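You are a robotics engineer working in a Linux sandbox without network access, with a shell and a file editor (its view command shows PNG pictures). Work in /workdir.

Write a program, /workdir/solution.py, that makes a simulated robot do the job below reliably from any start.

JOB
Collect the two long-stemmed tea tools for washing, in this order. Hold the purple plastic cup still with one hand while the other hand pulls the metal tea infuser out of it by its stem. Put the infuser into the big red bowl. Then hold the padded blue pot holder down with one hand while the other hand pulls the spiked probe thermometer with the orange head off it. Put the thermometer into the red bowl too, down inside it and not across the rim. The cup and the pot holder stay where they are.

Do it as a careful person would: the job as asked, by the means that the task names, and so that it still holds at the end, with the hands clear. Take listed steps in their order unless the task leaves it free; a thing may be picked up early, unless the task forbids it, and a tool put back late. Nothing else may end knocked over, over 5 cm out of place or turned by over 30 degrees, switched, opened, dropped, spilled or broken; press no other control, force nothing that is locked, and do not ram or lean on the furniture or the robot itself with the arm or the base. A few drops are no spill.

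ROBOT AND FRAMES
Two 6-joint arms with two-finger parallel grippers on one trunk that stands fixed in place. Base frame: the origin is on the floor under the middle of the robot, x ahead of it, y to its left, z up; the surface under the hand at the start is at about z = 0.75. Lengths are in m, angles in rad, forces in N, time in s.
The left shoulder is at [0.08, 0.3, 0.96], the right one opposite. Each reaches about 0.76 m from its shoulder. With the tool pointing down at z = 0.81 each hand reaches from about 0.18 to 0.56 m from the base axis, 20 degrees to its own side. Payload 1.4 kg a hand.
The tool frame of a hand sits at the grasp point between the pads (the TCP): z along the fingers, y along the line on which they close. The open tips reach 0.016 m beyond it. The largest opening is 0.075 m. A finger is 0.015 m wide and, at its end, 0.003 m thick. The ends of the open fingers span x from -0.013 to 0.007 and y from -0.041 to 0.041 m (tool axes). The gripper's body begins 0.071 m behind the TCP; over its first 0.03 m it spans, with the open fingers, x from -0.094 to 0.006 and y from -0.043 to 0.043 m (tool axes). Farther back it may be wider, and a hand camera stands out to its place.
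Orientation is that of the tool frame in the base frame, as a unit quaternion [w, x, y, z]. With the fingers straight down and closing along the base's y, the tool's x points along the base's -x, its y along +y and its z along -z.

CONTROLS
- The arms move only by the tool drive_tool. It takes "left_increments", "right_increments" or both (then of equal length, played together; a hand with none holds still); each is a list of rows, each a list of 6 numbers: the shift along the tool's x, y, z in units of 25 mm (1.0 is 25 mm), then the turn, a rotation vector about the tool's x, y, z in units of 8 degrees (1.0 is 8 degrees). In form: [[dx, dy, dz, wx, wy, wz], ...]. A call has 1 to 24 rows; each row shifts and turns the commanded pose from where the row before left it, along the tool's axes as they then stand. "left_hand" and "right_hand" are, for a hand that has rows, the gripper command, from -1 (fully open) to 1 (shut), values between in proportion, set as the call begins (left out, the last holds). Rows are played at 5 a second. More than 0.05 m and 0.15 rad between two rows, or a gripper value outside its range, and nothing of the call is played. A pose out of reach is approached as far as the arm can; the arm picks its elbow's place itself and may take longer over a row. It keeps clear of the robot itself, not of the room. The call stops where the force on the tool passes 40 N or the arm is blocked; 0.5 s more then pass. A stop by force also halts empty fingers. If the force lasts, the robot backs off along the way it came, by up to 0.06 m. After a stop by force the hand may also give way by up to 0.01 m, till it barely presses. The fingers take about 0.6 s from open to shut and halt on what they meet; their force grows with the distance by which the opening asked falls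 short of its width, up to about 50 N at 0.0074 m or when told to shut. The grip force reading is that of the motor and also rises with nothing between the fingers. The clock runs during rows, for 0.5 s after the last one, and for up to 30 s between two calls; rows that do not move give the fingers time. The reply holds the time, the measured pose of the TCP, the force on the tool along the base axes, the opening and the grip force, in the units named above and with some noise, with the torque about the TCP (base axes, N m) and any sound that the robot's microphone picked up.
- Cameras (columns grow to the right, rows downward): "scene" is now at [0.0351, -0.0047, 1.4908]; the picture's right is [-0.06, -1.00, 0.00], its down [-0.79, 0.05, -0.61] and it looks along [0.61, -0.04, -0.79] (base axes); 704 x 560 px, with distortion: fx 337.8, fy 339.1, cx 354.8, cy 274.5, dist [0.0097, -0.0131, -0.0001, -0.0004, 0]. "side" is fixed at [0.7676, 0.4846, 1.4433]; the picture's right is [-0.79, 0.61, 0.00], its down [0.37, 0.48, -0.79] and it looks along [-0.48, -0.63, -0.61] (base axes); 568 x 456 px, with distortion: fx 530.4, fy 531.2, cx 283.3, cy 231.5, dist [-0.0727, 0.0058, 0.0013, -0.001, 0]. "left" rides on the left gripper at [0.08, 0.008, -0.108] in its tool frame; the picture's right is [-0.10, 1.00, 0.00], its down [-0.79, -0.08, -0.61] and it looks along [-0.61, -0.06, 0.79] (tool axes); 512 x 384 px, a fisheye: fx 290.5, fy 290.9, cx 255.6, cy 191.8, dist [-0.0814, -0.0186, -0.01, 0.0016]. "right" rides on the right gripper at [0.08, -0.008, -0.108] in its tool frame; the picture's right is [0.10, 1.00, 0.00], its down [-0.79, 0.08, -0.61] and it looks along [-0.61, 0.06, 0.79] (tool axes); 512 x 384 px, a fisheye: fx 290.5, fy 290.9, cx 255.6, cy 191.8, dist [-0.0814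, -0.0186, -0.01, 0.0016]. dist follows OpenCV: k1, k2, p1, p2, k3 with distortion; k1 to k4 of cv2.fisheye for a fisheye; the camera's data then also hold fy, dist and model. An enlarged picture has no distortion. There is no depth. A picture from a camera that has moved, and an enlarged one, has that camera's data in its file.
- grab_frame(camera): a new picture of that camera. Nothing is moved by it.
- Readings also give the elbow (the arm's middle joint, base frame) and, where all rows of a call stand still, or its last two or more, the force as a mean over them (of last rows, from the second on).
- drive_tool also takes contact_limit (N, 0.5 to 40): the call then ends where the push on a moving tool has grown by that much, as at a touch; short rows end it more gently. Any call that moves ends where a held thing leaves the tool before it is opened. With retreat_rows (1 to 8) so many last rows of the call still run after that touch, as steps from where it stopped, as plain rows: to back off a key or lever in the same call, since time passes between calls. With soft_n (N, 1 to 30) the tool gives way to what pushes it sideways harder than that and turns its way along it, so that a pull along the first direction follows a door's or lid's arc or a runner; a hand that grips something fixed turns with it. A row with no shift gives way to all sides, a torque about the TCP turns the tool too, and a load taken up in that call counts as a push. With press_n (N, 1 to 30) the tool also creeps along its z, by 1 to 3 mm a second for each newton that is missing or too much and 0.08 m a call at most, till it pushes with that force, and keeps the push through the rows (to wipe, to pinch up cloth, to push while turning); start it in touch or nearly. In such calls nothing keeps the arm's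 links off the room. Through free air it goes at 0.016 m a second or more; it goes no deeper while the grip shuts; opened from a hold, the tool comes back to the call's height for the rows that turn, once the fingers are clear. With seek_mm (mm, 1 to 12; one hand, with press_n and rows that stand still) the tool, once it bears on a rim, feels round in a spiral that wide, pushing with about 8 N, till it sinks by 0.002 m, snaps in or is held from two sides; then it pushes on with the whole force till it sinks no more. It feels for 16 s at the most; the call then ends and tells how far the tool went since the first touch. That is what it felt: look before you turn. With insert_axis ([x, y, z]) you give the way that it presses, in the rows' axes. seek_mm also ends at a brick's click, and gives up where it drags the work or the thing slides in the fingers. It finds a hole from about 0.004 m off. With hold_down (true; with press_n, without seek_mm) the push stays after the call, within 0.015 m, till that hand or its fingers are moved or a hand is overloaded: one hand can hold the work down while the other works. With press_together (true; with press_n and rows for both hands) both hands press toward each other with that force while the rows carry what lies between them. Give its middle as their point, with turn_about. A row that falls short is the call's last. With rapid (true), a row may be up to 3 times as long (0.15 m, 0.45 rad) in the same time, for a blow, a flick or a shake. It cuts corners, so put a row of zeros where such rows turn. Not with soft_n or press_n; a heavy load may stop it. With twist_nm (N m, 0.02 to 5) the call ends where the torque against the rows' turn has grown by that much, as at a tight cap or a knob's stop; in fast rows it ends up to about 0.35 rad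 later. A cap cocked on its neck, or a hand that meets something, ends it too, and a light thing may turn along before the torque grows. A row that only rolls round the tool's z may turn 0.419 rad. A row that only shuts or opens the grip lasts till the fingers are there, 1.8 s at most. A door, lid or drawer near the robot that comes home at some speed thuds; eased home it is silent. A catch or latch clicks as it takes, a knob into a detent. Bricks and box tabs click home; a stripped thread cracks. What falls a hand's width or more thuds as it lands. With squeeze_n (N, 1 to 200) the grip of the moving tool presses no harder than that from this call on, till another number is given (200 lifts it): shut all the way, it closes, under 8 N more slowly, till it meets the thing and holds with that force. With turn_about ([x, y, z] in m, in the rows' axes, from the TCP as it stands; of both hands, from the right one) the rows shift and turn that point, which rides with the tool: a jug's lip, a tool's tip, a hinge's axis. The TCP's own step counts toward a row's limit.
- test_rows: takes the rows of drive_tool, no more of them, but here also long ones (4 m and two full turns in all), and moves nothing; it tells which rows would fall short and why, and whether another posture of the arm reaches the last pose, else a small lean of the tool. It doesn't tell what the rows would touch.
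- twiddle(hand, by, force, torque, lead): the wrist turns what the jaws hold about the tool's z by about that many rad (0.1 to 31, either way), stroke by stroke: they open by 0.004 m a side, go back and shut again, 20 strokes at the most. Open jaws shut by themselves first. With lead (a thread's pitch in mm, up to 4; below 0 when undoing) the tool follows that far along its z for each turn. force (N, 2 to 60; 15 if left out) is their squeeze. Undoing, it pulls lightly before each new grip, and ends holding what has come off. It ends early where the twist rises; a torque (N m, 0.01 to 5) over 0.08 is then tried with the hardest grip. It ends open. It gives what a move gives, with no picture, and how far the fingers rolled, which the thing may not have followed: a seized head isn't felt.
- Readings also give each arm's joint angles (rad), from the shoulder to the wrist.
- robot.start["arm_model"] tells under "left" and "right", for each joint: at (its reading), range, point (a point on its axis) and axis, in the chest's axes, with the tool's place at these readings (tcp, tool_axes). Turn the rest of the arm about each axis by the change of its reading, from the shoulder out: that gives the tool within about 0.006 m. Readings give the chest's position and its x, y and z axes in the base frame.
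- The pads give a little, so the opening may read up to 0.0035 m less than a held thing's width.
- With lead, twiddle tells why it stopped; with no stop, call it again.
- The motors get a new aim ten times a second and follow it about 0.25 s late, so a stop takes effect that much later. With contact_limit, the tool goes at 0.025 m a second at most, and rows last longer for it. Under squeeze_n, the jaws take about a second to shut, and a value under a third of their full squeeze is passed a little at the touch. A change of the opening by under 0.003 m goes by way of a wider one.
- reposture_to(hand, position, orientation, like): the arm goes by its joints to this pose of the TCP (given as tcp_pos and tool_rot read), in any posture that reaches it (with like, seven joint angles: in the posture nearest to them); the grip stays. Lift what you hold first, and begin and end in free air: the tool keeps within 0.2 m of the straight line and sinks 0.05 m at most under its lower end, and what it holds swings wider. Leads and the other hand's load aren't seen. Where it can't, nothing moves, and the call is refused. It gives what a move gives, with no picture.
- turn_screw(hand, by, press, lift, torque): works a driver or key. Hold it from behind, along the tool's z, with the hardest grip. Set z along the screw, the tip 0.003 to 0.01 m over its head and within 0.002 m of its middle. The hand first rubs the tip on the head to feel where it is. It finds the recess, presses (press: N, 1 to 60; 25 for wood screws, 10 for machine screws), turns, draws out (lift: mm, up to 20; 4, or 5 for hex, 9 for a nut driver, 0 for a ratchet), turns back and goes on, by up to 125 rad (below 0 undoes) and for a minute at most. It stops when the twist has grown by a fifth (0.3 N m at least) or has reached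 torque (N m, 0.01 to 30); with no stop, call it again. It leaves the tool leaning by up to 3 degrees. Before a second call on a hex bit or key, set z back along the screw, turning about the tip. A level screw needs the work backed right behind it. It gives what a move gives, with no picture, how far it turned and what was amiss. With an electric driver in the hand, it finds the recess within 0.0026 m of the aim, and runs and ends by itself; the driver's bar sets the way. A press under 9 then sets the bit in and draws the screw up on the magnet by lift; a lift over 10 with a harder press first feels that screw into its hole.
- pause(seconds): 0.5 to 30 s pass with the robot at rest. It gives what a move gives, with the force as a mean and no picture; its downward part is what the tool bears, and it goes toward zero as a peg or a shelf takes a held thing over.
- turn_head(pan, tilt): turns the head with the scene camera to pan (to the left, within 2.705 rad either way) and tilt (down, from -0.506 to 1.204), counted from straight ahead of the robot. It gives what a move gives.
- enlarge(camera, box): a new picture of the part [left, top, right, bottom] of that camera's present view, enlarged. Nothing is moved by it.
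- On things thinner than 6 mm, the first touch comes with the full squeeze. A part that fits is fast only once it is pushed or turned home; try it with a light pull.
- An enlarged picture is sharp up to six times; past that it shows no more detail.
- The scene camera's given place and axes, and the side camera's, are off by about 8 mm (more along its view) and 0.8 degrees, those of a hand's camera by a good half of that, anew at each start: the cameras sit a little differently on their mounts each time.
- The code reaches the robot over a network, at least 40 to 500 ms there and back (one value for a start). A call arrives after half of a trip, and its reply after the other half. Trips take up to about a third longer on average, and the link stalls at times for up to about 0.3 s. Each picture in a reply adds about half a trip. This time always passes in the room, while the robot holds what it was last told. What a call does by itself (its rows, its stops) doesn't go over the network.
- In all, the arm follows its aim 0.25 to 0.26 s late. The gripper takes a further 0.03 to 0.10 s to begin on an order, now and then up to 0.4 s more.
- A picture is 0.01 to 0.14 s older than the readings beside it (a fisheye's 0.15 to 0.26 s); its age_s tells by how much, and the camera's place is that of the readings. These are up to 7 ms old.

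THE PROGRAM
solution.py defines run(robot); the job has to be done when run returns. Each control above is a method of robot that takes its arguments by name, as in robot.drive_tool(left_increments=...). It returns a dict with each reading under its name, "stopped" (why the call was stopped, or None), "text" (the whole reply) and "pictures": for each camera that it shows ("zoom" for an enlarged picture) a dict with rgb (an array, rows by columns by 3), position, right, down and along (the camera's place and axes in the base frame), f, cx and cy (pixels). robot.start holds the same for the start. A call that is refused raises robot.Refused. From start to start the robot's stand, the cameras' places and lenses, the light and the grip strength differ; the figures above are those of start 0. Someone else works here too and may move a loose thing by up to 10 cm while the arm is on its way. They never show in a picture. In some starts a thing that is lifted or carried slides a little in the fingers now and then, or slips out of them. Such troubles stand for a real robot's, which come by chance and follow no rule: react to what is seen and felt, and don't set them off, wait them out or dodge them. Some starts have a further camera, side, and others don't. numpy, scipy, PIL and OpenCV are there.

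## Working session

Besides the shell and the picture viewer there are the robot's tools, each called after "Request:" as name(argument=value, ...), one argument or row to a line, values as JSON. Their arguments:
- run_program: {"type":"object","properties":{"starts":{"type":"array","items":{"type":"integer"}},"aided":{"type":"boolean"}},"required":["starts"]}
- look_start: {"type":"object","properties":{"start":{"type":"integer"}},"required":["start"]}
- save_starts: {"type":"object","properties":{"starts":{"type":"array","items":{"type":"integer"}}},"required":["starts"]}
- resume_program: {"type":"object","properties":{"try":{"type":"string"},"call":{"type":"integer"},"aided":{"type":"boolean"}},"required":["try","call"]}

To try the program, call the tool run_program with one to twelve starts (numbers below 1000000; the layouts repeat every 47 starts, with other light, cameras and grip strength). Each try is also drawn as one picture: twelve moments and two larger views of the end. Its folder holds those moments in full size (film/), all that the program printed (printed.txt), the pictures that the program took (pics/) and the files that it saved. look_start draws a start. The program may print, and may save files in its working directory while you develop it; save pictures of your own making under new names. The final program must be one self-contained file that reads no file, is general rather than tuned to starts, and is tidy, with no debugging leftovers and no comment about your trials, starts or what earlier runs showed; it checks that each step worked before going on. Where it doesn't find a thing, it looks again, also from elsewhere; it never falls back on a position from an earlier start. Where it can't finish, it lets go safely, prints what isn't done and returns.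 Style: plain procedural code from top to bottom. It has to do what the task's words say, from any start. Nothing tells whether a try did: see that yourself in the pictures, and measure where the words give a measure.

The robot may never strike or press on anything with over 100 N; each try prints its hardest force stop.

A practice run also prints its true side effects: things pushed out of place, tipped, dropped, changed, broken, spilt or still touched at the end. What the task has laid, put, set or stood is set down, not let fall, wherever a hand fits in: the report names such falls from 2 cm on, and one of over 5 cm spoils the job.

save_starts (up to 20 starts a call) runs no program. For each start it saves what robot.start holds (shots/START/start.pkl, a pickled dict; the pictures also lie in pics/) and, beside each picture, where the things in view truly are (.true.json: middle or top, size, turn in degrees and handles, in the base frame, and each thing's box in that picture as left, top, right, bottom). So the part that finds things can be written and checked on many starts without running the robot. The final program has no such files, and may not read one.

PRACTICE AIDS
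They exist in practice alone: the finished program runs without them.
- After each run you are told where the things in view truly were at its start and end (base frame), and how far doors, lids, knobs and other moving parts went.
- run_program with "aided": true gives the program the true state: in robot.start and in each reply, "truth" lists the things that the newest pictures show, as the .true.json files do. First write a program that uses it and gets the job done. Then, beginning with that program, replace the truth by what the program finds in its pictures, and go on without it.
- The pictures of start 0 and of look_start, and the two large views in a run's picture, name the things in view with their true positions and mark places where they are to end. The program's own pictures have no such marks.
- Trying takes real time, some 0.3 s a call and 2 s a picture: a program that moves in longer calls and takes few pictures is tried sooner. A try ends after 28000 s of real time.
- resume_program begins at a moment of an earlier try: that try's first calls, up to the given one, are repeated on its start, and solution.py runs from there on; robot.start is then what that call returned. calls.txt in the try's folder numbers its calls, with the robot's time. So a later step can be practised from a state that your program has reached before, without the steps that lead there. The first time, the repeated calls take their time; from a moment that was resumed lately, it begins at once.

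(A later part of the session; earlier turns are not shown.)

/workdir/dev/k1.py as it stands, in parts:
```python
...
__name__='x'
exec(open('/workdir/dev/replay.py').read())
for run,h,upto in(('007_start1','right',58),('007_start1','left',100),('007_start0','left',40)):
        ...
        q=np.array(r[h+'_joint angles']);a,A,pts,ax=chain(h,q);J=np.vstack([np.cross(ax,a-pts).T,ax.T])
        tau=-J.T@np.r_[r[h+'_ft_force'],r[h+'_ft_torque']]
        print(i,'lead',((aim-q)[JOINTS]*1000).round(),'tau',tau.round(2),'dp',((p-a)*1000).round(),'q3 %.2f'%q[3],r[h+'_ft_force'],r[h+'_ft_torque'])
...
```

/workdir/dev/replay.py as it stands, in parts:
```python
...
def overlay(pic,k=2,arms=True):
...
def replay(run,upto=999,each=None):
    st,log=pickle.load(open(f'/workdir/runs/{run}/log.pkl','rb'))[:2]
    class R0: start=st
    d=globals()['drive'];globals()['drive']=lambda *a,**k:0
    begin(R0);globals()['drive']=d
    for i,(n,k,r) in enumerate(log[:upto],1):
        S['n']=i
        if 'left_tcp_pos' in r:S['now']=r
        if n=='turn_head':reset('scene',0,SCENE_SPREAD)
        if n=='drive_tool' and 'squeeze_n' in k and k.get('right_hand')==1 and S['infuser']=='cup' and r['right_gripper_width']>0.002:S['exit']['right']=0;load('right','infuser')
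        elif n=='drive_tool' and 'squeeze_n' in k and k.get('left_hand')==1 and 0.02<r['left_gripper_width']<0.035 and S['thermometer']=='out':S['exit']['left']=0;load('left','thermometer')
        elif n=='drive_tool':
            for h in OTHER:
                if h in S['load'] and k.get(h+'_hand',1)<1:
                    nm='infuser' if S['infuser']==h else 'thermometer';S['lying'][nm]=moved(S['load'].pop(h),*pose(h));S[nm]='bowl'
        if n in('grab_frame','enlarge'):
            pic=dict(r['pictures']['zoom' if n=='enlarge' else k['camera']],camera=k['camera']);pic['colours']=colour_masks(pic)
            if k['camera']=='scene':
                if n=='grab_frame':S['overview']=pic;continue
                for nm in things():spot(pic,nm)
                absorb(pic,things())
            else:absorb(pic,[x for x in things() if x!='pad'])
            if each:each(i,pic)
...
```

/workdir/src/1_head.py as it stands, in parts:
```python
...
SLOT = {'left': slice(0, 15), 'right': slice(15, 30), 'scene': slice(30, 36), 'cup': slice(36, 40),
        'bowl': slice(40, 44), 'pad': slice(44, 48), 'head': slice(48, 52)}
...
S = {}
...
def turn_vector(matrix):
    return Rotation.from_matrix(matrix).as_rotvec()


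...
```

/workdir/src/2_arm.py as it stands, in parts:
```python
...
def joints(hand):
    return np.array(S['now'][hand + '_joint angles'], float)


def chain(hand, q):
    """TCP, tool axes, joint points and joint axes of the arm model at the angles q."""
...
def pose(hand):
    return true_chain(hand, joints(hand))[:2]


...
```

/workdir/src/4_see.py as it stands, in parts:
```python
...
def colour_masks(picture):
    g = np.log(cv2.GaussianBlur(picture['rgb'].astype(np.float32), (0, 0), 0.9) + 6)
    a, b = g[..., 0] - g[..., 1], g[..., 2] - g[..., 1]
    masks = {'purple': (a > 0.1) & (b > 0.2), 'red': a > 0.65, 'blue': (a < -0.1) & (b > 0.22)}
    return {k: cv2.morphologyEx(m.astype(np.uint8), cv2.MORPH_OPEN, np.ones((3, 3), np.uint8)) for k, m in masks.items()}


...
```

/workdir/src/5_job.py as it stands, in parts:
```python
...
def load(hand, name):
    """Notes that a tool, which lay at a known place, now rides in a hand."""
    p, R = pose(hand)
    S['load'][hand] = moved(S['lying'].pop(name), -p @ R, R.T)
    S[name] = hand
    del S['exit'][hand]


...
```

View /workdir/dev/m.png

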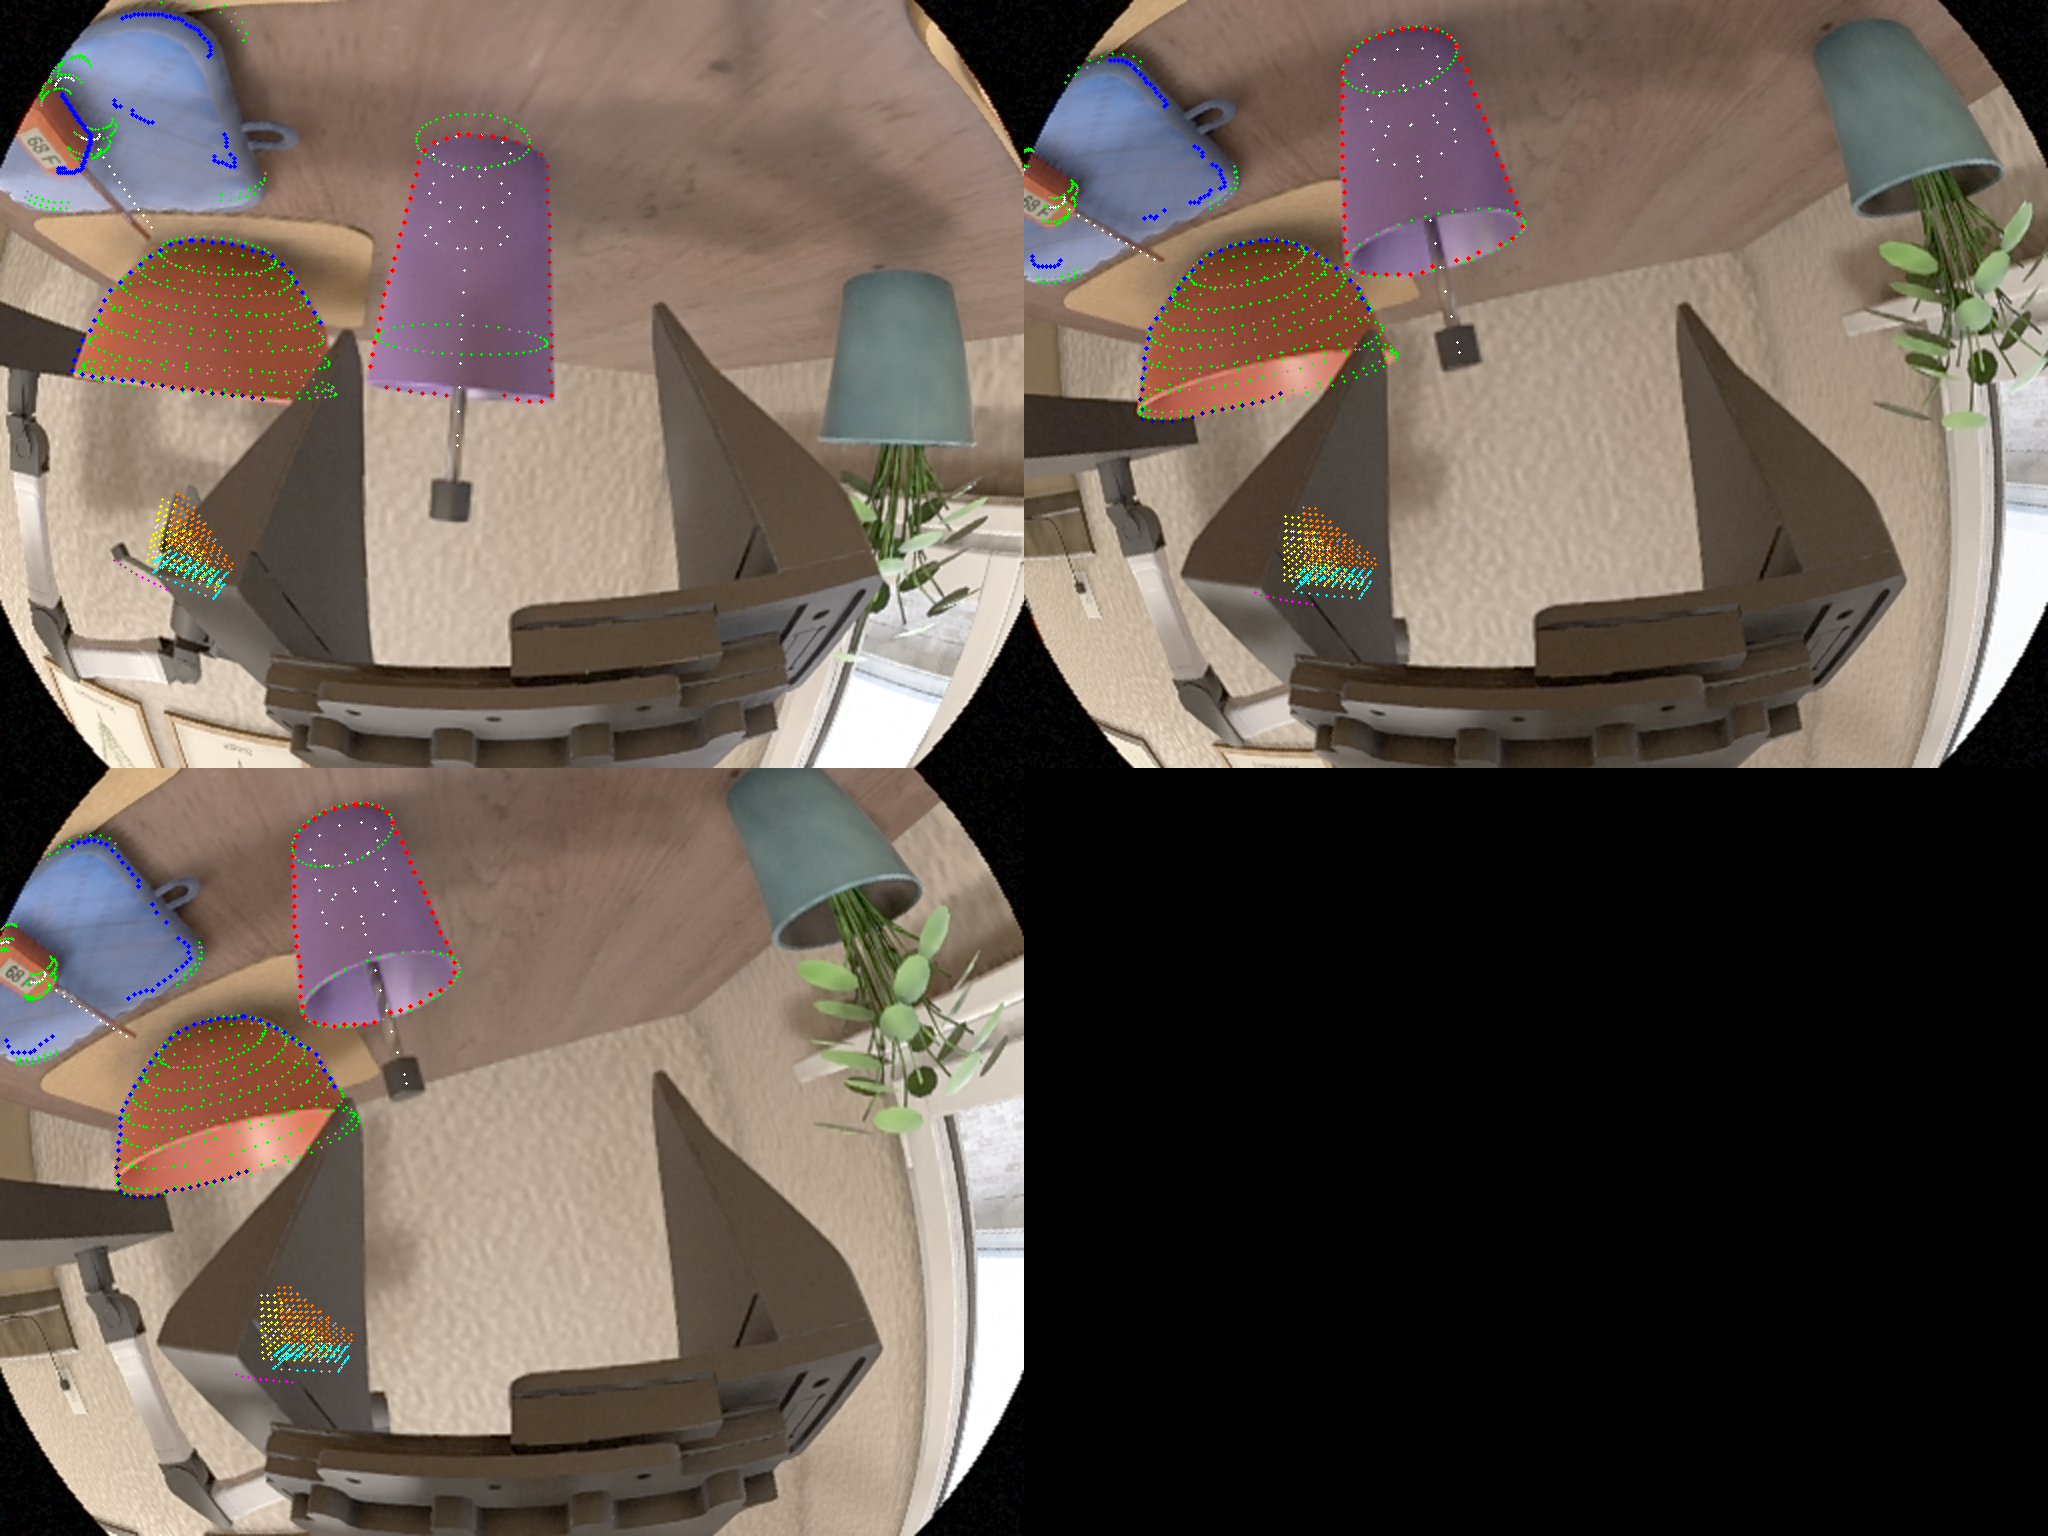

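```bash
cd /workdir && cat > dev/q1.py <<'E'
import sys;A=sys.argv[1:];sys.argv=sys.argv[:1]
__name__='x'
exec(open('/workdir/dev/replay.py').read())
def each(i,pic):
    h=pic['camera']
    if h=='scene':return
    q=joints(h);p,R=pose(h);p0,R0=chain(h,q)[:2]
    print('      q',q,'off',S['x'][SLOT[h]][:9].round(3),'dp',((p-p0)*1000).round(),'dR',np.degrees(turn_vector(R@R0.T)).round(1),'read-chain',((np.array(S['now'][h+'_tcp_pos'])-p0)*1000).round(),'tq',S['now'][h+'_ft_torque'])
for r in A:
    print(r);replay(r,999,each);print(S['eye'])
E
python3 dev/q1.py 008_start2 008_start0 008_start1 2>&1 | cut -c1-260
```

```text
008_start2
   [5] scene dtcp  {'cup': [3, -7, 0], 'bowl': [-13, 0, 0], 'pad': [44, 0, 0], 'head': [7, -1, 0]} [(24, {'cup': 0.5, 'bowl': 0.9, 'pad': 0.2, 'head': 0.2})] 1 
   [8] left dtcp [-38.0, 9.0, -45.0] {'bowl': [1, -9, 1]} [(38, {'bowl': 1.1})] 3 [(38, {'bowl': 1.1})]
      q [-0.059  1.169  0.     0.412  1.141  0.745 -1.189] off [-0.009  0.035  0.044  0.126  0.036  0.051 -0.001  0.002 -0.003] dp [-38.   9. -45.] dR [ 0.5 14.1  3.1] read-chain [-0.  1. -0.] tq [0.06, -0.09, 0.07]
   [12] scene dtcp  {'cup': [0, 2, 0], 'bowl': [0, 2, 0], 'pad': [0, 1, 0], 'head': [10, -2, 0]} [(26, {'cup': 0.4, 'bowl': 0.9, 'pad': 0.2, 'head': 0.4})] 1 
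   [15] left dtcp [3.0, -13.0, -16.0] {'cup': [-7, 5, 1], 'bowl': [-4, 4, 0]} [(22, {'cup': 0.4, 'bowl': 0.5})] 1 
      q [-0.058  1.091  0.     0.387  1.15   0.7   -1.461] off [-0.001  0.059  0.063  0.114 -0.002  0.036  0.004  0.001 -0.006] dp [-29.  -1. -68.] dR [-1.7 15.   1.3] read-chain [0. 0. 1.] tq [0.04, -0.11, 0.05]
   [20] scene dtcp  {'cup': [1, 0, 0], 'bowl': [1, 0, 0], 'pad': [1, 0, 0], 'head': [1, 0, 0]} [(27, {'cup': 0.4, 'bowl': 0.9, 'pad': 0.2, 'head': 0.6})] 1 
   [23] left dtcp [3.0, -0.0, 0.0] {'cup': [-1, -1, 0], 'bowl': [0, -1, 0]} [(14, {'cup': 0.4, 'bowl': 0.5})] 1 
      q [-0.084  1.     0.     0.464  1.124  0.73  -1.491] off [-0.     0.062  0.061  0.103 -0.006  0.04   0.005  0.001 -0.005] dp [-24.  -2. -69.] dR [-2.4 14.5  1.4] read-chain [ 0.  0. -0.] tq [0.02, -0.05, 0.05]
   [28] scene dtcp  {'cup': [1, 1, 0], 'bowl': [0, 1, 0], 'pad': [1, 1, 0], 'head': [1, 1, 0]} [(34, {'cup': 0.4, 'bowl': 0.9, 'pad': 0.2, 'head': 0.7})] 1 
   [30] scene dtcp  {'cup': [1, 1, 0], 'bowl': [0, 1, 0], 'pad': [1, 1, 0], 'head': [1, 1, 0]} [(33, {'cup': 0.5, 'bowl': 1.0, 'pad': 0.2, 'head': 0.6})] 1 
{'left': {'position': array([ 0.078,  0.01 , -0.106]), 'axes': array([[-0.097,  0.995, -0.001],
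       [-0.787, -0.077, -0.613],
       [-0.61 , -0.059,  0.79 ]])}, 'right': {'position': array([ 0.077, -0.011, -0.108]), 'axes': array([[ 0.097,  0.995,  0.001],
       [-0.788,  0.077, -0.611],
       [-0.608,  0.058,  0.792]])}}
008_start0
   [5] scene dtcp  {'cup': [-28, -5, 0], 'bowl': [-36, 13, 1], 'pad': [26, -2, 0], 'head': [-14, -3, 0]} [(26, {'cup': 0.4, 'bowl': 0.6, 'pad': 0.4, 'head': 0.1})] 1 
   [8] left dtcp [-15.0, 5.0, -26.0] {'cup': [-5, -5, 1], 'bowl': [-3, -5, 0], 'head': [-5, -5, 0]} [(21, {'cup': 0.4, 'bowl': 0.3, 'head': 0.2})] 1 
      q [ 0.11   1.155  0.     0.44   1.15   0.756 -1.154] off [-0.002  0.022  0.026  0.059  0.003 -0.006  0.002  0.001 -0.002] dp [-15.   5. -26.] dR [ 0.9  5.9 -0.1] read-chain [-0. -0.  0.] tq [0.03, -0.09, 0.07]
   [10] left dtcp [24.0, 3.0, 35.0] {'bowl': [0, 1, 0]} [(75, {'bowl': 1.8})] 3 [(41, {'bowl': 1.3})]
      q [ 0.098  1.166  0.     0.813  0.73   0.469 -1.189] off [-0.014 -0.011 -0.015  0.001 -0.006  0.008  0.003  0.001 -0.002] dp [9. 8. 9.] dR [-0.5 -0.9  0.9] read-chain [-0. -0.  0.] tq [0.04, 0.1, 0.04]
   [14] scene dtcp  {'cup': [0, 1, 0], 'bowl': [-1, 1, 1], 'pad': [0, 1, 0], 'head': [-19, -6, 0]} [(24, {'cup': 0.4, 'bowl': 0.7, 'pad': 0.5, 'head': 0.1})] 1 
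   [17] left dtcp [-13.0, -3.0, -17.0] {'cup': [0, 1, 0], 'bowl': [0, 1, 0], 'head': [0, 1, 0]} [(45, {'cup': 0.4, 'bowl': 0.4, 'head': 0.4})] 5 [(43, {'cup': 0.5, 'bowl': 0.3, 'head': 0.3})]
      q [ 0.131  1.15   0.     0.504  1.127  0.766 -1.171] off [-0.007  0.004  0.001  0.051 -0.001 -0.018  0.003  0.001 -0.002] dp [-6.  6. -8.] dR [ 0.5  2.5 -0.3] read-chain [-1. -1. -1.] tq [0.08, 0.05, 0.02]
   [19] left dtcp [2.0, -1.0, 4.0] {'cup': [-1, 1, 0], 'bowl': [-1, 0, 0]} [(14, {'cup': 0.4, 'bowl': 0.4})] 1 
      q [ 0.094  1.281  0.     0.585  0.967  0.461 -1.292] off [-0.005  0.001 -0.007  0.059  0.001 -0.022  0.004  0.001 -0.003] dp [-3.  5. -3.] dR [ 0.5  1.9 -0.3] read-chain [0. 0. 0.] tq [0.06, 0.01, 0.05]
   [22] right dtcp [-4.0, 2.0, 1.0] {'cup': [1, 0, 0], 'bowl': [1, 0, 0]} [(9, {'cup': 0.4, 'bowl': 0.3})] 1 
      q [ 0.56   0.209  0.     1.63   0.609  1.55  -0.021] off [-0.002 -0.002 -0.001  0.002 -0.009  0.056 -0.002  0.     0.   ] dp [-4.  2.  1.] dR [ 2.1  1.3 -2.3] read-chain [-0. -0. -1.] tq [0.0, 0.07, 0.06]
   [24] right dtcp [-1.0, -1.0, 2.0] {'cup': [0, 0, 0]} [(4, {'cup': 0.3})] 1 
      q [ 0.283  0.956  0.     0.768  0.742  0.705 -0.824] off [-0.004 -0.004 -0.002  0.008 -0.018  0.058 -0.002 -0.     0.   ] dp [-6. -0.  4.] dR [ 1.4  3.1 -1.2] read-chain [-0.  0. -0.] tq [-0.01, -0.03, -0.06]
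   [26] right dtcp [0.0, 0.0, -0.0] {} [] 0 
      q [ 0.358  1.068  0.     0.99  -0.08   0.55  -0.424] off [-0.004 -0.004 -0.002  0.008 -0.018  0.058 -0.002 -0.     0.   ] dp [-6. -1.  3.] dR [0.8 3.4 0. ] read-chain [-0.  0. -0.] tq [-0.04, -0.01, -0.02]
   [32] scene dtcp  {'cup': [0, 0, 0], 'bowl': [-1, 0, 0], 'pad': [0, 0, 0], 'head': [-19, -5, 0]} [(23, {'cup': 0.4, 'bowl': 0.7, 'pad': 0.4, 'head': 0.1})] 1 
   [35] left dtcp [-5.0, 3.0, -15.0] {'cup': [1, 0, 0], 'bowl': [1, 0, 0], 'head': [0, 0, 1]} [(54, {'cup': 0.5, 'bowl': 0.3, 'head': 0.7})] 5 [(49, {'cup': 0.5, 'bowl': 0.3, 'head': 0.4})]
      q [ 0.093  1.133  0.     0.457  1.143  0.728 -1.323] off [-0.009  0.017  0.008  0.077  0.003 -0.023  0.005  0.001 -0.002] dp [-10.   8. -20.] dR [ 0.9  4.8 -0.3] read-chain [ 0.  1. -0.] tq [0.05, -0.03, 0.06]
   [37] left dtcp [-0.0, -3.0, 7.0] {'cup': [0, 0, 0], 'bowl': [0, 0, 0]} [(21, {'cup': 0.3, 'bowl': 0.4})] 1 
      q [ 0.087  1.346  0.     0.419  1.045  0.449 -1.358] off [-0.004  0.014 -0.001  0.08   0.002 -0.028  0.005  0.001 -0.001] dp [ -9.   5. -11.] dR [ 0.8  3.6 -0.5] read-chain [-0. -1.  0.] tq [0.03, -0.06, 0.06]
   [40] right dtcp [1.0, -0.0, 1.0] {'cup': [0, 0, 0], 'bowl': [0, 0, 0]} [(11, {'cup': 0.3, 'bowl': 0.3})] 1 
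      q [ 0.56   0.218  0.     1.634  0.593  1.562 -0.082] off [-0.004 -0.003 -0.004  0.006 -0.011  0.058 -0.001  0.     0.   ] dp [-3.  2.  3.] dR [ 2.2  1.4 -2.4] read-chain [-0.  0. -0.] tq [-0.03, 0.02, 0.07]
   [42] right dtcp [-0.0, -1.0, 1.0] {'cup': [0, 0, 0], 'bowl': [0, 0, 0]} [(6, {'cup': 0.5, 'bowl': 0.2})] 1 
      q [ 0.272  1.147  0.     0.41   1.005  0.663 -0.927] off [-0.005 -0.007 -0.004  0.01  -0.008  0.063 -0.001  0.     0.   ] dp [-5. -2.  5.] dR [ 0.8  3.2 -1.9] read-chain [ 0. -0. -0.] tq [-0.06, 0.04, -0.07]
   [44] right dtcp [0.0, 0.0, -0.0] {} [] 0 
      q [ 0.356  1.066  0.     1.009 -0.096  0.543 -0.424] off [-0.005 -0.007 -0.004  0.01  -0.008  0.063 -0.001  0.     0.   ] dp [-3. -2.  5.] dR [ 0.7  3.6 -0.6] read-chain [-0. -0. -1.] tq [-0.04, 0.01, -0.04]
   [50] scene dtcp  {'cup': [0, 0, 0], 'bowl': [0, 0, 0], 'pad': [0, 0, 0], 'head': [-19, -5, 0]} [(23, {'cup': 0.4, 'bowl': 0.8, 'pad': 0.4, 'head': 0.2})] 1 
   [52] scene dtcp  {'cup': [0, 0, 0], 'bowl': [0, 0, 0], 'pad': [0, 0, 0], 'head': [-1, 0, 0]} [(22, {'cup': 0.5, 'bowl': 0.7, 'pad': 0.4, 'head': 0.6})] 1 
{'left': {'position': array([ 0.079,  0.007, -0.102]), 'axes': array([[-0.097,  0.995, -0.002],
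       [-0.788, -0.078, -0.611],
       [-0.608, -0.058,  0.792]])}, 'right': {'position': array([ 0.075, -0.005, -0.104]), 'axes': array([[ 0.098,  0.995, -0.001],
       [-0.787,  0.077, -0.612],
       [-0.609,  0.061,  0.791]])}}
008_start1
   [5] scene dtcp  {'cup': [0, 0, 0], 'bowl': [-12, -3, 0], 'pad': [45, -5, 0], 'head': [7, -4, -1]} [(34, {'cup': 0.4, 'bowl': 0.8, 'pad': 0.3, 'head': 0.4})] 1 
   [8] left dtcp [-4.0, 6.0, -0.0] {'cup': [6, -9, 0], 'bowl': [4, -7, 0], 'head': [7, -7, 0]} [(12, {'cup': 0.3, 'bowl': 0.3, 'head': 0.3})] 1 
      q [-0.084  1.232  0.     0.347  1.194  0.75  -1.189] off [-0.012  0.     0.001  0.009 -0.013  0.014 -0.001  0.001  0.   ] dp [-4.  6. -0.] dR [-1.   1.1  1. ] read-chain [-0. -1. -0.] tq [0.05, -0.01, 0.01]
   [10] left dtcp [-0.0, 1.0, -0.0] {'cup': [2, 0, 0], 'bowl': [1, -1, 0]} [(16, {'cup': 0.4, 'bowl': 0.5})] 1 
      q [-0.07   1.438  0.     0.405  1.047  0.525 -1.271] off [-0.011  0.     0.002  0.006 -0.002  0.019 -0.001  0.001  0.001] dp [-3.  8.  1.] dR [-0.1  1.4  1.3] read-chain [-0. -0. -1.] tq [0.03, 0.02, -0.01]
   [13] right dtcp [-3.0, -7.0, -6.0] {'cup': [0, 0, 0], 'bowl': [0, 0, 0], 'head': [0, 0, 0]} [(24, {'cup': 0.8, 'bowl': 0.4, 'head': 0.7})] 1 
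      q [ 0.639  0.632  0.     1.031  0.784  1.55  -0.026] off [-0.001  0.002  0.004  0.035  0.016 -0.001  0.002  0.     0.001] dp [-3. -7. -6.] dR [-2.   1.5 -0.6] read-chain [-0. -0. -0.] tq [-0.04, 0.08, 0.06]
   [15] right dtcp [-3.0, 3.0, -7.0] {'cup': [-1, -1, 0]} [(8, {'cup': 0.5})] 1 
      q [ 0.48   1.148  0.     0.478  0.504  1.009 -0.346] off [ 0.007  0.008  0.009  0.042  0.021  0.011  0.002 -0.     0.001] dp [ -5.  -2. -16.] dR [-1.9  3.2 -0.9] read-chain [-0.  0. -1.] tq [0.04, -0.04, -0.07]
   [17] right dtcp [1.0, -1.0, 3.0] {'cup': [0, 0, 0]} [(9, {'cup': 0.6})] 1 
      q [ 0.513  1.337  0.     0.565 -0.291  0.955 -0.08 ] off [0.005 0.006 0.007 0.04  0.021 0.005 0.003 0.    0.001] dp [  1.   0. -15.] dR [-1.4  2.8 -0.9] read-chain [ 0. -0.  0.] tq [-0.03, 0.1, -0.04]
   [19] right dtcp [3.0, -4.0, 0.0] {'cup': [-1, 0, 0]} [(10, {'cup': 0.5})] 1 
      q [ 0.517  1.461  0.     0.562 -0.387  0.946 -0.075] off [-0.001  0.004  0.006  0.047  0.022  0.027  0.004 -0.     0.   ] dp [  3.  -5. -15.] dR [-1.   4.3 -1.4] read-chain [-0. -0. -0.] tq [-0.01, -0.06, -0.04]
   [25] left dtcp [-1.0, -1.0, -1.0] {'cup': [0, 0, 0], 'bowl': [-1, 0, 0]} [(10, {'cup': 0.3, 'bowl': 0.4})] 1 
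      q [-0.021  1.346  0.     0.583  0.778  0.51  -1.124] off [-0.008  0.     0.005  0.008 -0.002  0.018 -0.003  0.002  0.001] dp [-6.  6. -1.] dR [-0.3  1.7  0.8] read-chain [-0. -0.  0.] tq [0.06, -0.06, 0.01]
   [30] right dtcp [-3.0, 1.0, -0.0] {'cup': [1, 1, 0]} [(10, {'cup': 0.4})] 1 
      q [ 0.525  1.44   0.     0.621 -0.442  0.949 -0.091] off [-0.     0.004  0.01   0.041  0.02   0.026  0.003 -0.     0.001] dp [ -0.  -4. -15.] dR [-1.1  4.1 -1.2] read-chain [-1.  1. -1.] tq [-0.05, 0.1, 0.04]
   [33] right dtcp [-1.0, 1.0, 1.0] {'cup': [0, 0, 0]} [(17, {'cup': 0.8})] 1 
      q [ 0.522  1.496  0.     0.517 -0.403  0.96  -0.084] off [ 0.001  0.004  0.008  0.043  0.021  0.037  0.003 -0.001  0.001] dp [ -1.  -2. -15.] dR [-0.6  4.9 -1.2] read-chain [-0.  0.  0.] tq [-0.03, 0.06, 0.03]
   [42] scene dtcp  {'cup': [14, -15, 0], 'bowl': [2, 2, 0], 'pad': [0, 2, 0], 'head': [11, -9, 0]} [(34, {'cup': 0.3, 'bowl': 0.9, 'pad': 0.4, 'head': 0.3})] 1 
   [46] scene dtcp  {'cup': [-1, 1, 0], 'bowl': [0, 1, 0], 'pad': [0, 0, 0], 'head': [11, -10, -1]} [(34, {'cup': 0.5, 'bowl': 1.0, 'pad': 0.3, 'head': 0.4})] 1 
   [50] scene dtcp  {'cup': [-1, 1, 0], 'bowl': [0, 1, 0], 'pad': [0, 1, 0], 'head': [11, -10, -1]} [(34, {'cup': 0.5, 'bowl': 0.8, 'pad': 0.2, 'head': 0.4})] 1 
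   [52] scene dtcp  {'cup': [12, 8, 0], 'bowl': [0, 0, 0], 'pad': [0, 0, 0], 'head': [0, 0, -1]} [(83, {'cup': 4.5, 'bowl': 0.8, 'pad': 0.2, 'head': 0.3})] 5 [(83, {'cup': 4.5, 'bowl': 0.8, 'pad': 0.2, 'head': 0.3})]
{'left': {'position': array([ 0.084,  0.006, -0.108]), 'axes': array([[-0.098,  0.995,  0.001],
       [-0.788, -0.077, -0.611],
       [-0.608, -0.06 ,  0.792]])}, 'right': {'position': array([ 0.085, -0.01 , -0.11 ]), 'axes': array([[ 0.097,  0.995, -0.002],
       [-0.788,  0.076, -0.611],
       [-0.608,  0.061,  0.792]])}}
```

```bash
cd /workdir && cat > dev/q2.py <<'E'
import sys;A=sys.argv[1:];sys.argv=sys.argv[:1]
__name__='x'
exec(open('/workdir/dev/replay.py').read())
run=A[0]
replay(run,5)
st,log=pickle.load(open(f'runs/{run}/log.pkl','rb'))[:2]
S['x'][SLOT['left']]=0;S['x'][SLOT['right']]=0
ims=[]
ov=dict(S['overview']);ims.append(overlay(ov,2)[300:900,:900])
S['now']=st
for h in('left',):
    pic=dict(st['pictures'][h],camera=h);pic['colours']=colour_masks(pic);ims.append(overlay(pic,2))
i=int(A[1]);S['now']=log[i-2][2];pic=dict(log[i-1][2]['pictures']['left'],camera='left');pic['colours']=colour_masks(pic);ims.append(overlay(pic,2))
print(log[i-1][2]['text']);print({k:v for k,v in pic.items() if k not in('rgb','colours')})
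S['now']=log[int(A[2])-1][2]
ov['rgb']=np.array(Image.open(f'runs/{run}/film/{A[3]}').convert('RGB'));print(ov['rgb'].shape);ims.append(overlay(ov,2)[200:900,:1000])
M=np.zeros((1536,2048,3),np.uint8)
for j,im in enumerate(ims):M[j//2*768:j//2*768+im.shape[0],j%2*1024:j%2*1024+im.shape[1]]=im
Image.fromarray(M).resize((1400,1050),Image.LANCZOS).save('dev/m.png')
E
python3 dev/q2.py 008_start2 8 24 09_62s.png
```

```text
   [5] scene dtcp  {'cup': [3, -7, 0], 'bowl': [-13, 0, 0], 'pad': [44, 0, 0], 'head': [7, -1, 0]} [(24, {'cup': 0.5, 'bowl': 0.9, 'pad': 0.2, 'head': 0.2})] 1 
taken
{'position': array([0.612, 0.37 , 0.925]), 'right': array([0.946, 0.248, 0.208]), 'down': array([-0.195, -0.076,  0.978]), 'along': array([ 0.259, -0.966, -0.024]), 'f': 290.5, 'cx': 255.6, 'cy': 191.8, 'fy': 290.9, 'dist': array([-0.081, -0.019, -0.01 ,  0.002]), 'model': 'fisheye', 'age_s': 0.208, 'camera': 'left'}
(400, 640, 3)Traceback (most recent call last):
  File "/workdir/dev/q2.py", line 16, in <module>
    ov['rgb']=np.array(Image.open(f'runs/{run}/film/{A[3]}').convert('RGB'));print(ov['rgb'].shape);ims.append(overlay(ov,2)[200:900,:1000])
                                                                                                               ~~~~~~~^^^^^^
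  File "<string>", line 20, in overlay
  File "solution.py", line 550, in outlines
    if (blob & near).sum() > 0.5 * blob.sum() and all((blob & m).sum() <= (blob & expected[name]).sum() for m in rivals):
        ~~~~~^~~~~~
ValueError: operands could not be broadcast together with shapes (560,704) (400,640) 
```

View /workdir/dev/m.png

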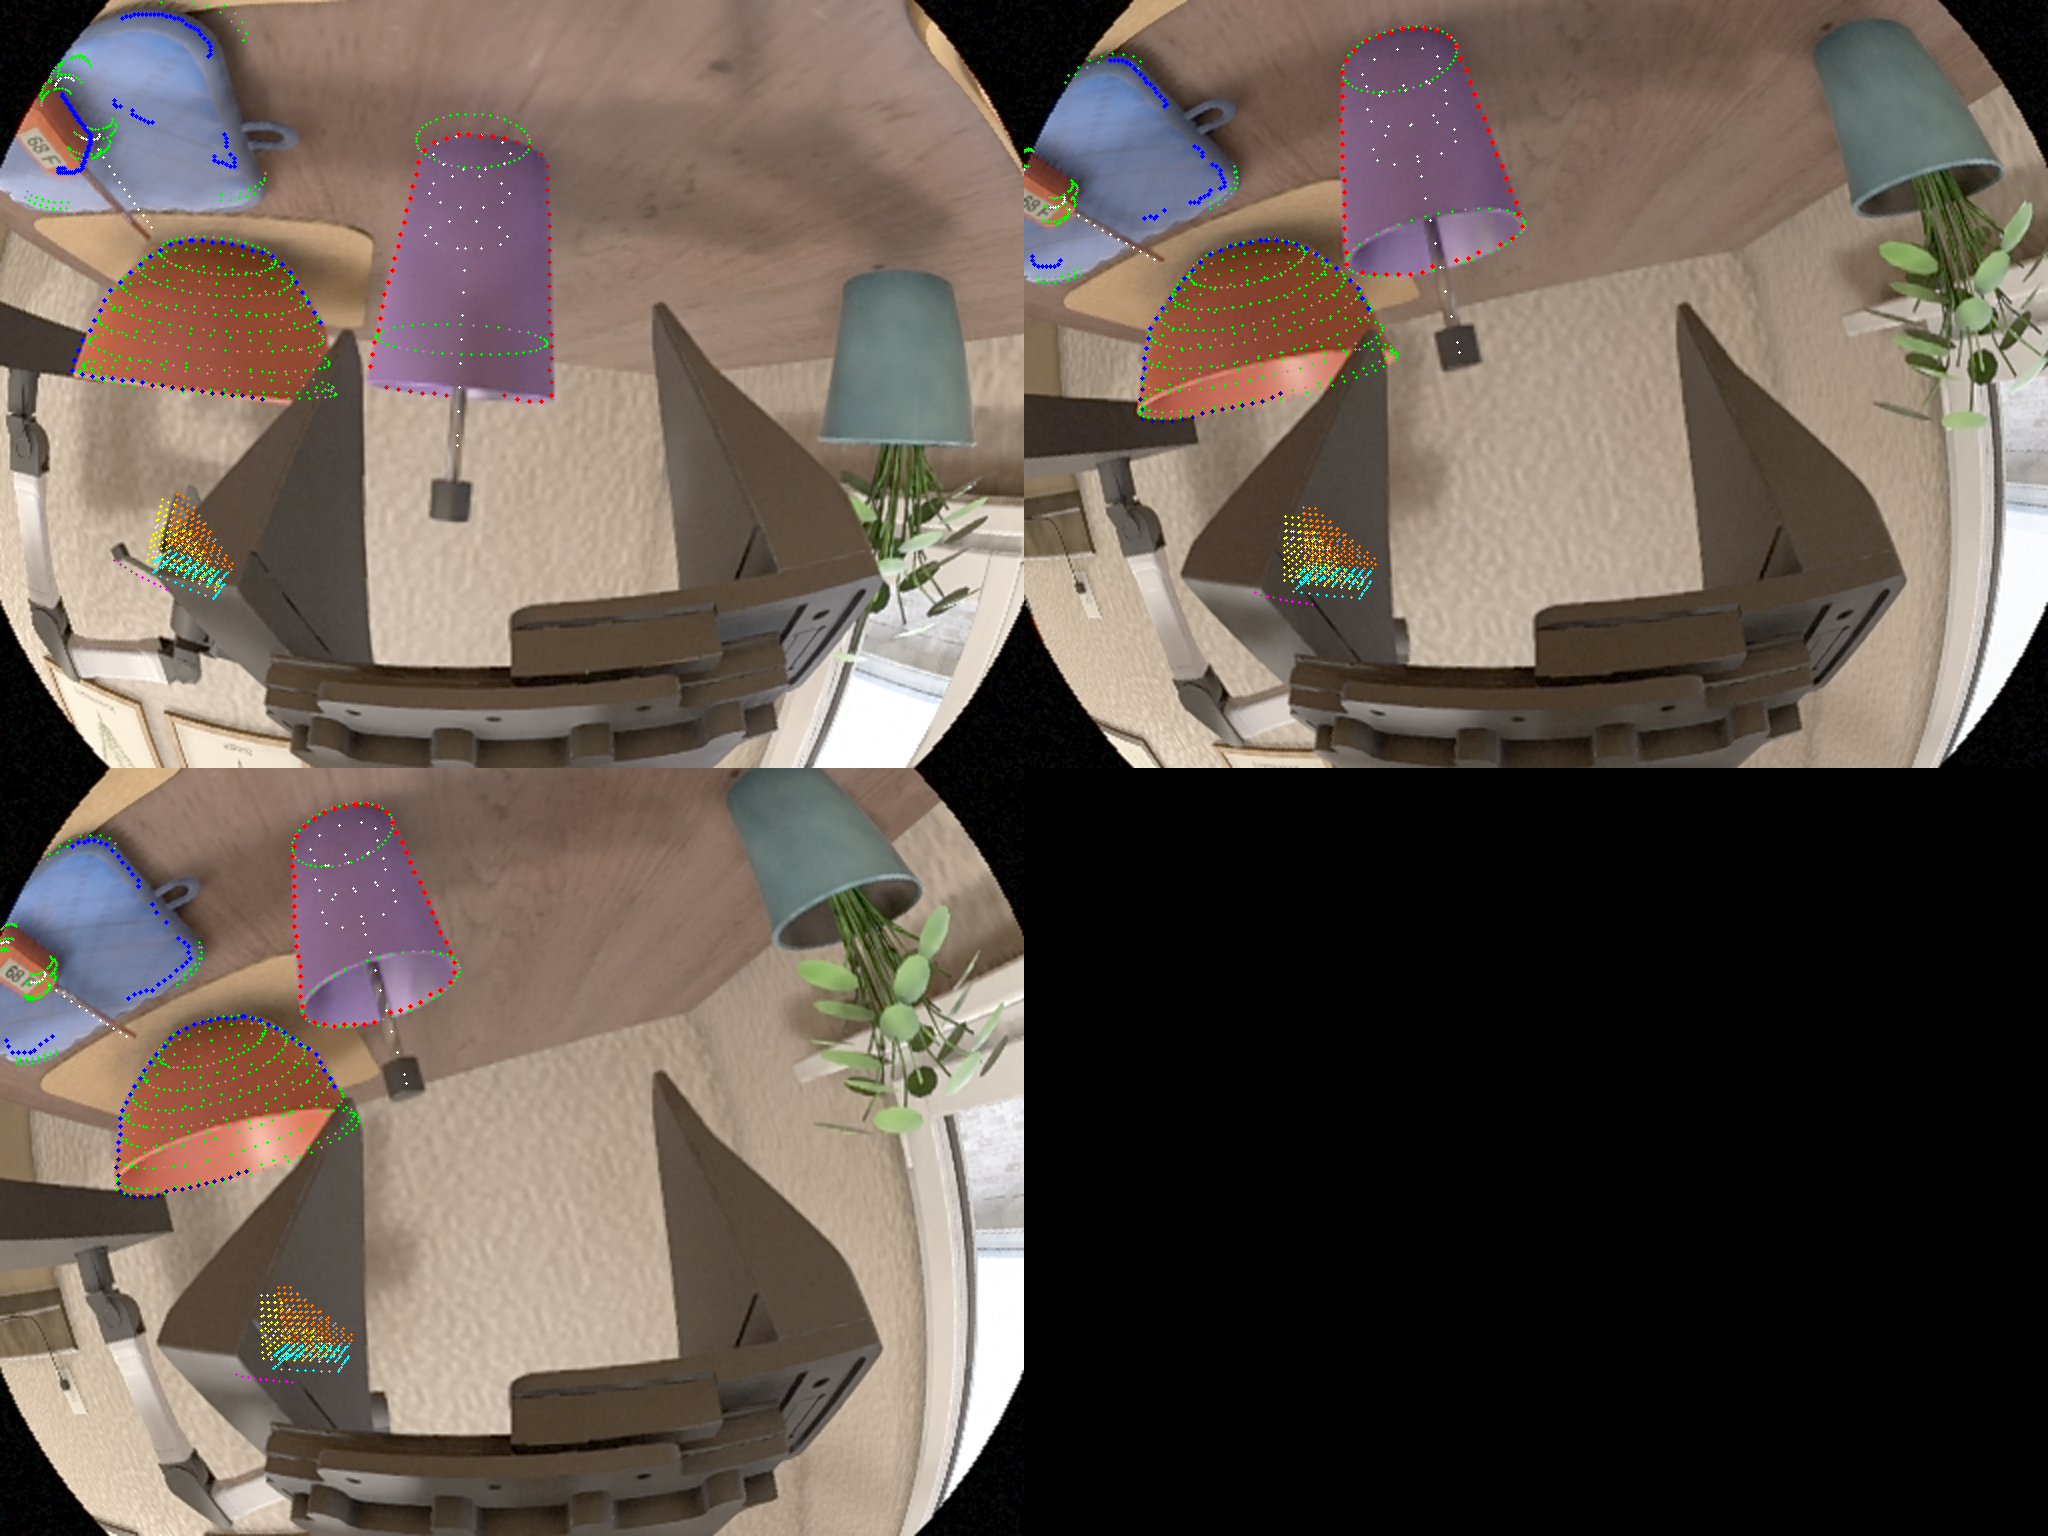

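```bash
cd /workdir && sed -i '/^ov\[.rgb.\]=np.array/d; s/^M=np.zeros.*/ims.append(np.array(Image.open(f"runs\/{run}\/film\/{A[3]}").convert("RGB").crop((100,50,420,290)).resize((1024,768),Image.LANCZOS)));M=np.zeros((1536,2048,3),np.uint8)/; s/resize((1400,1050)/resize((1200,900)/' dev/q2.py && python3 dev/q2.py 008_start2 8 24 09_62s.png >/dev/null
```

```text
(no output)
```

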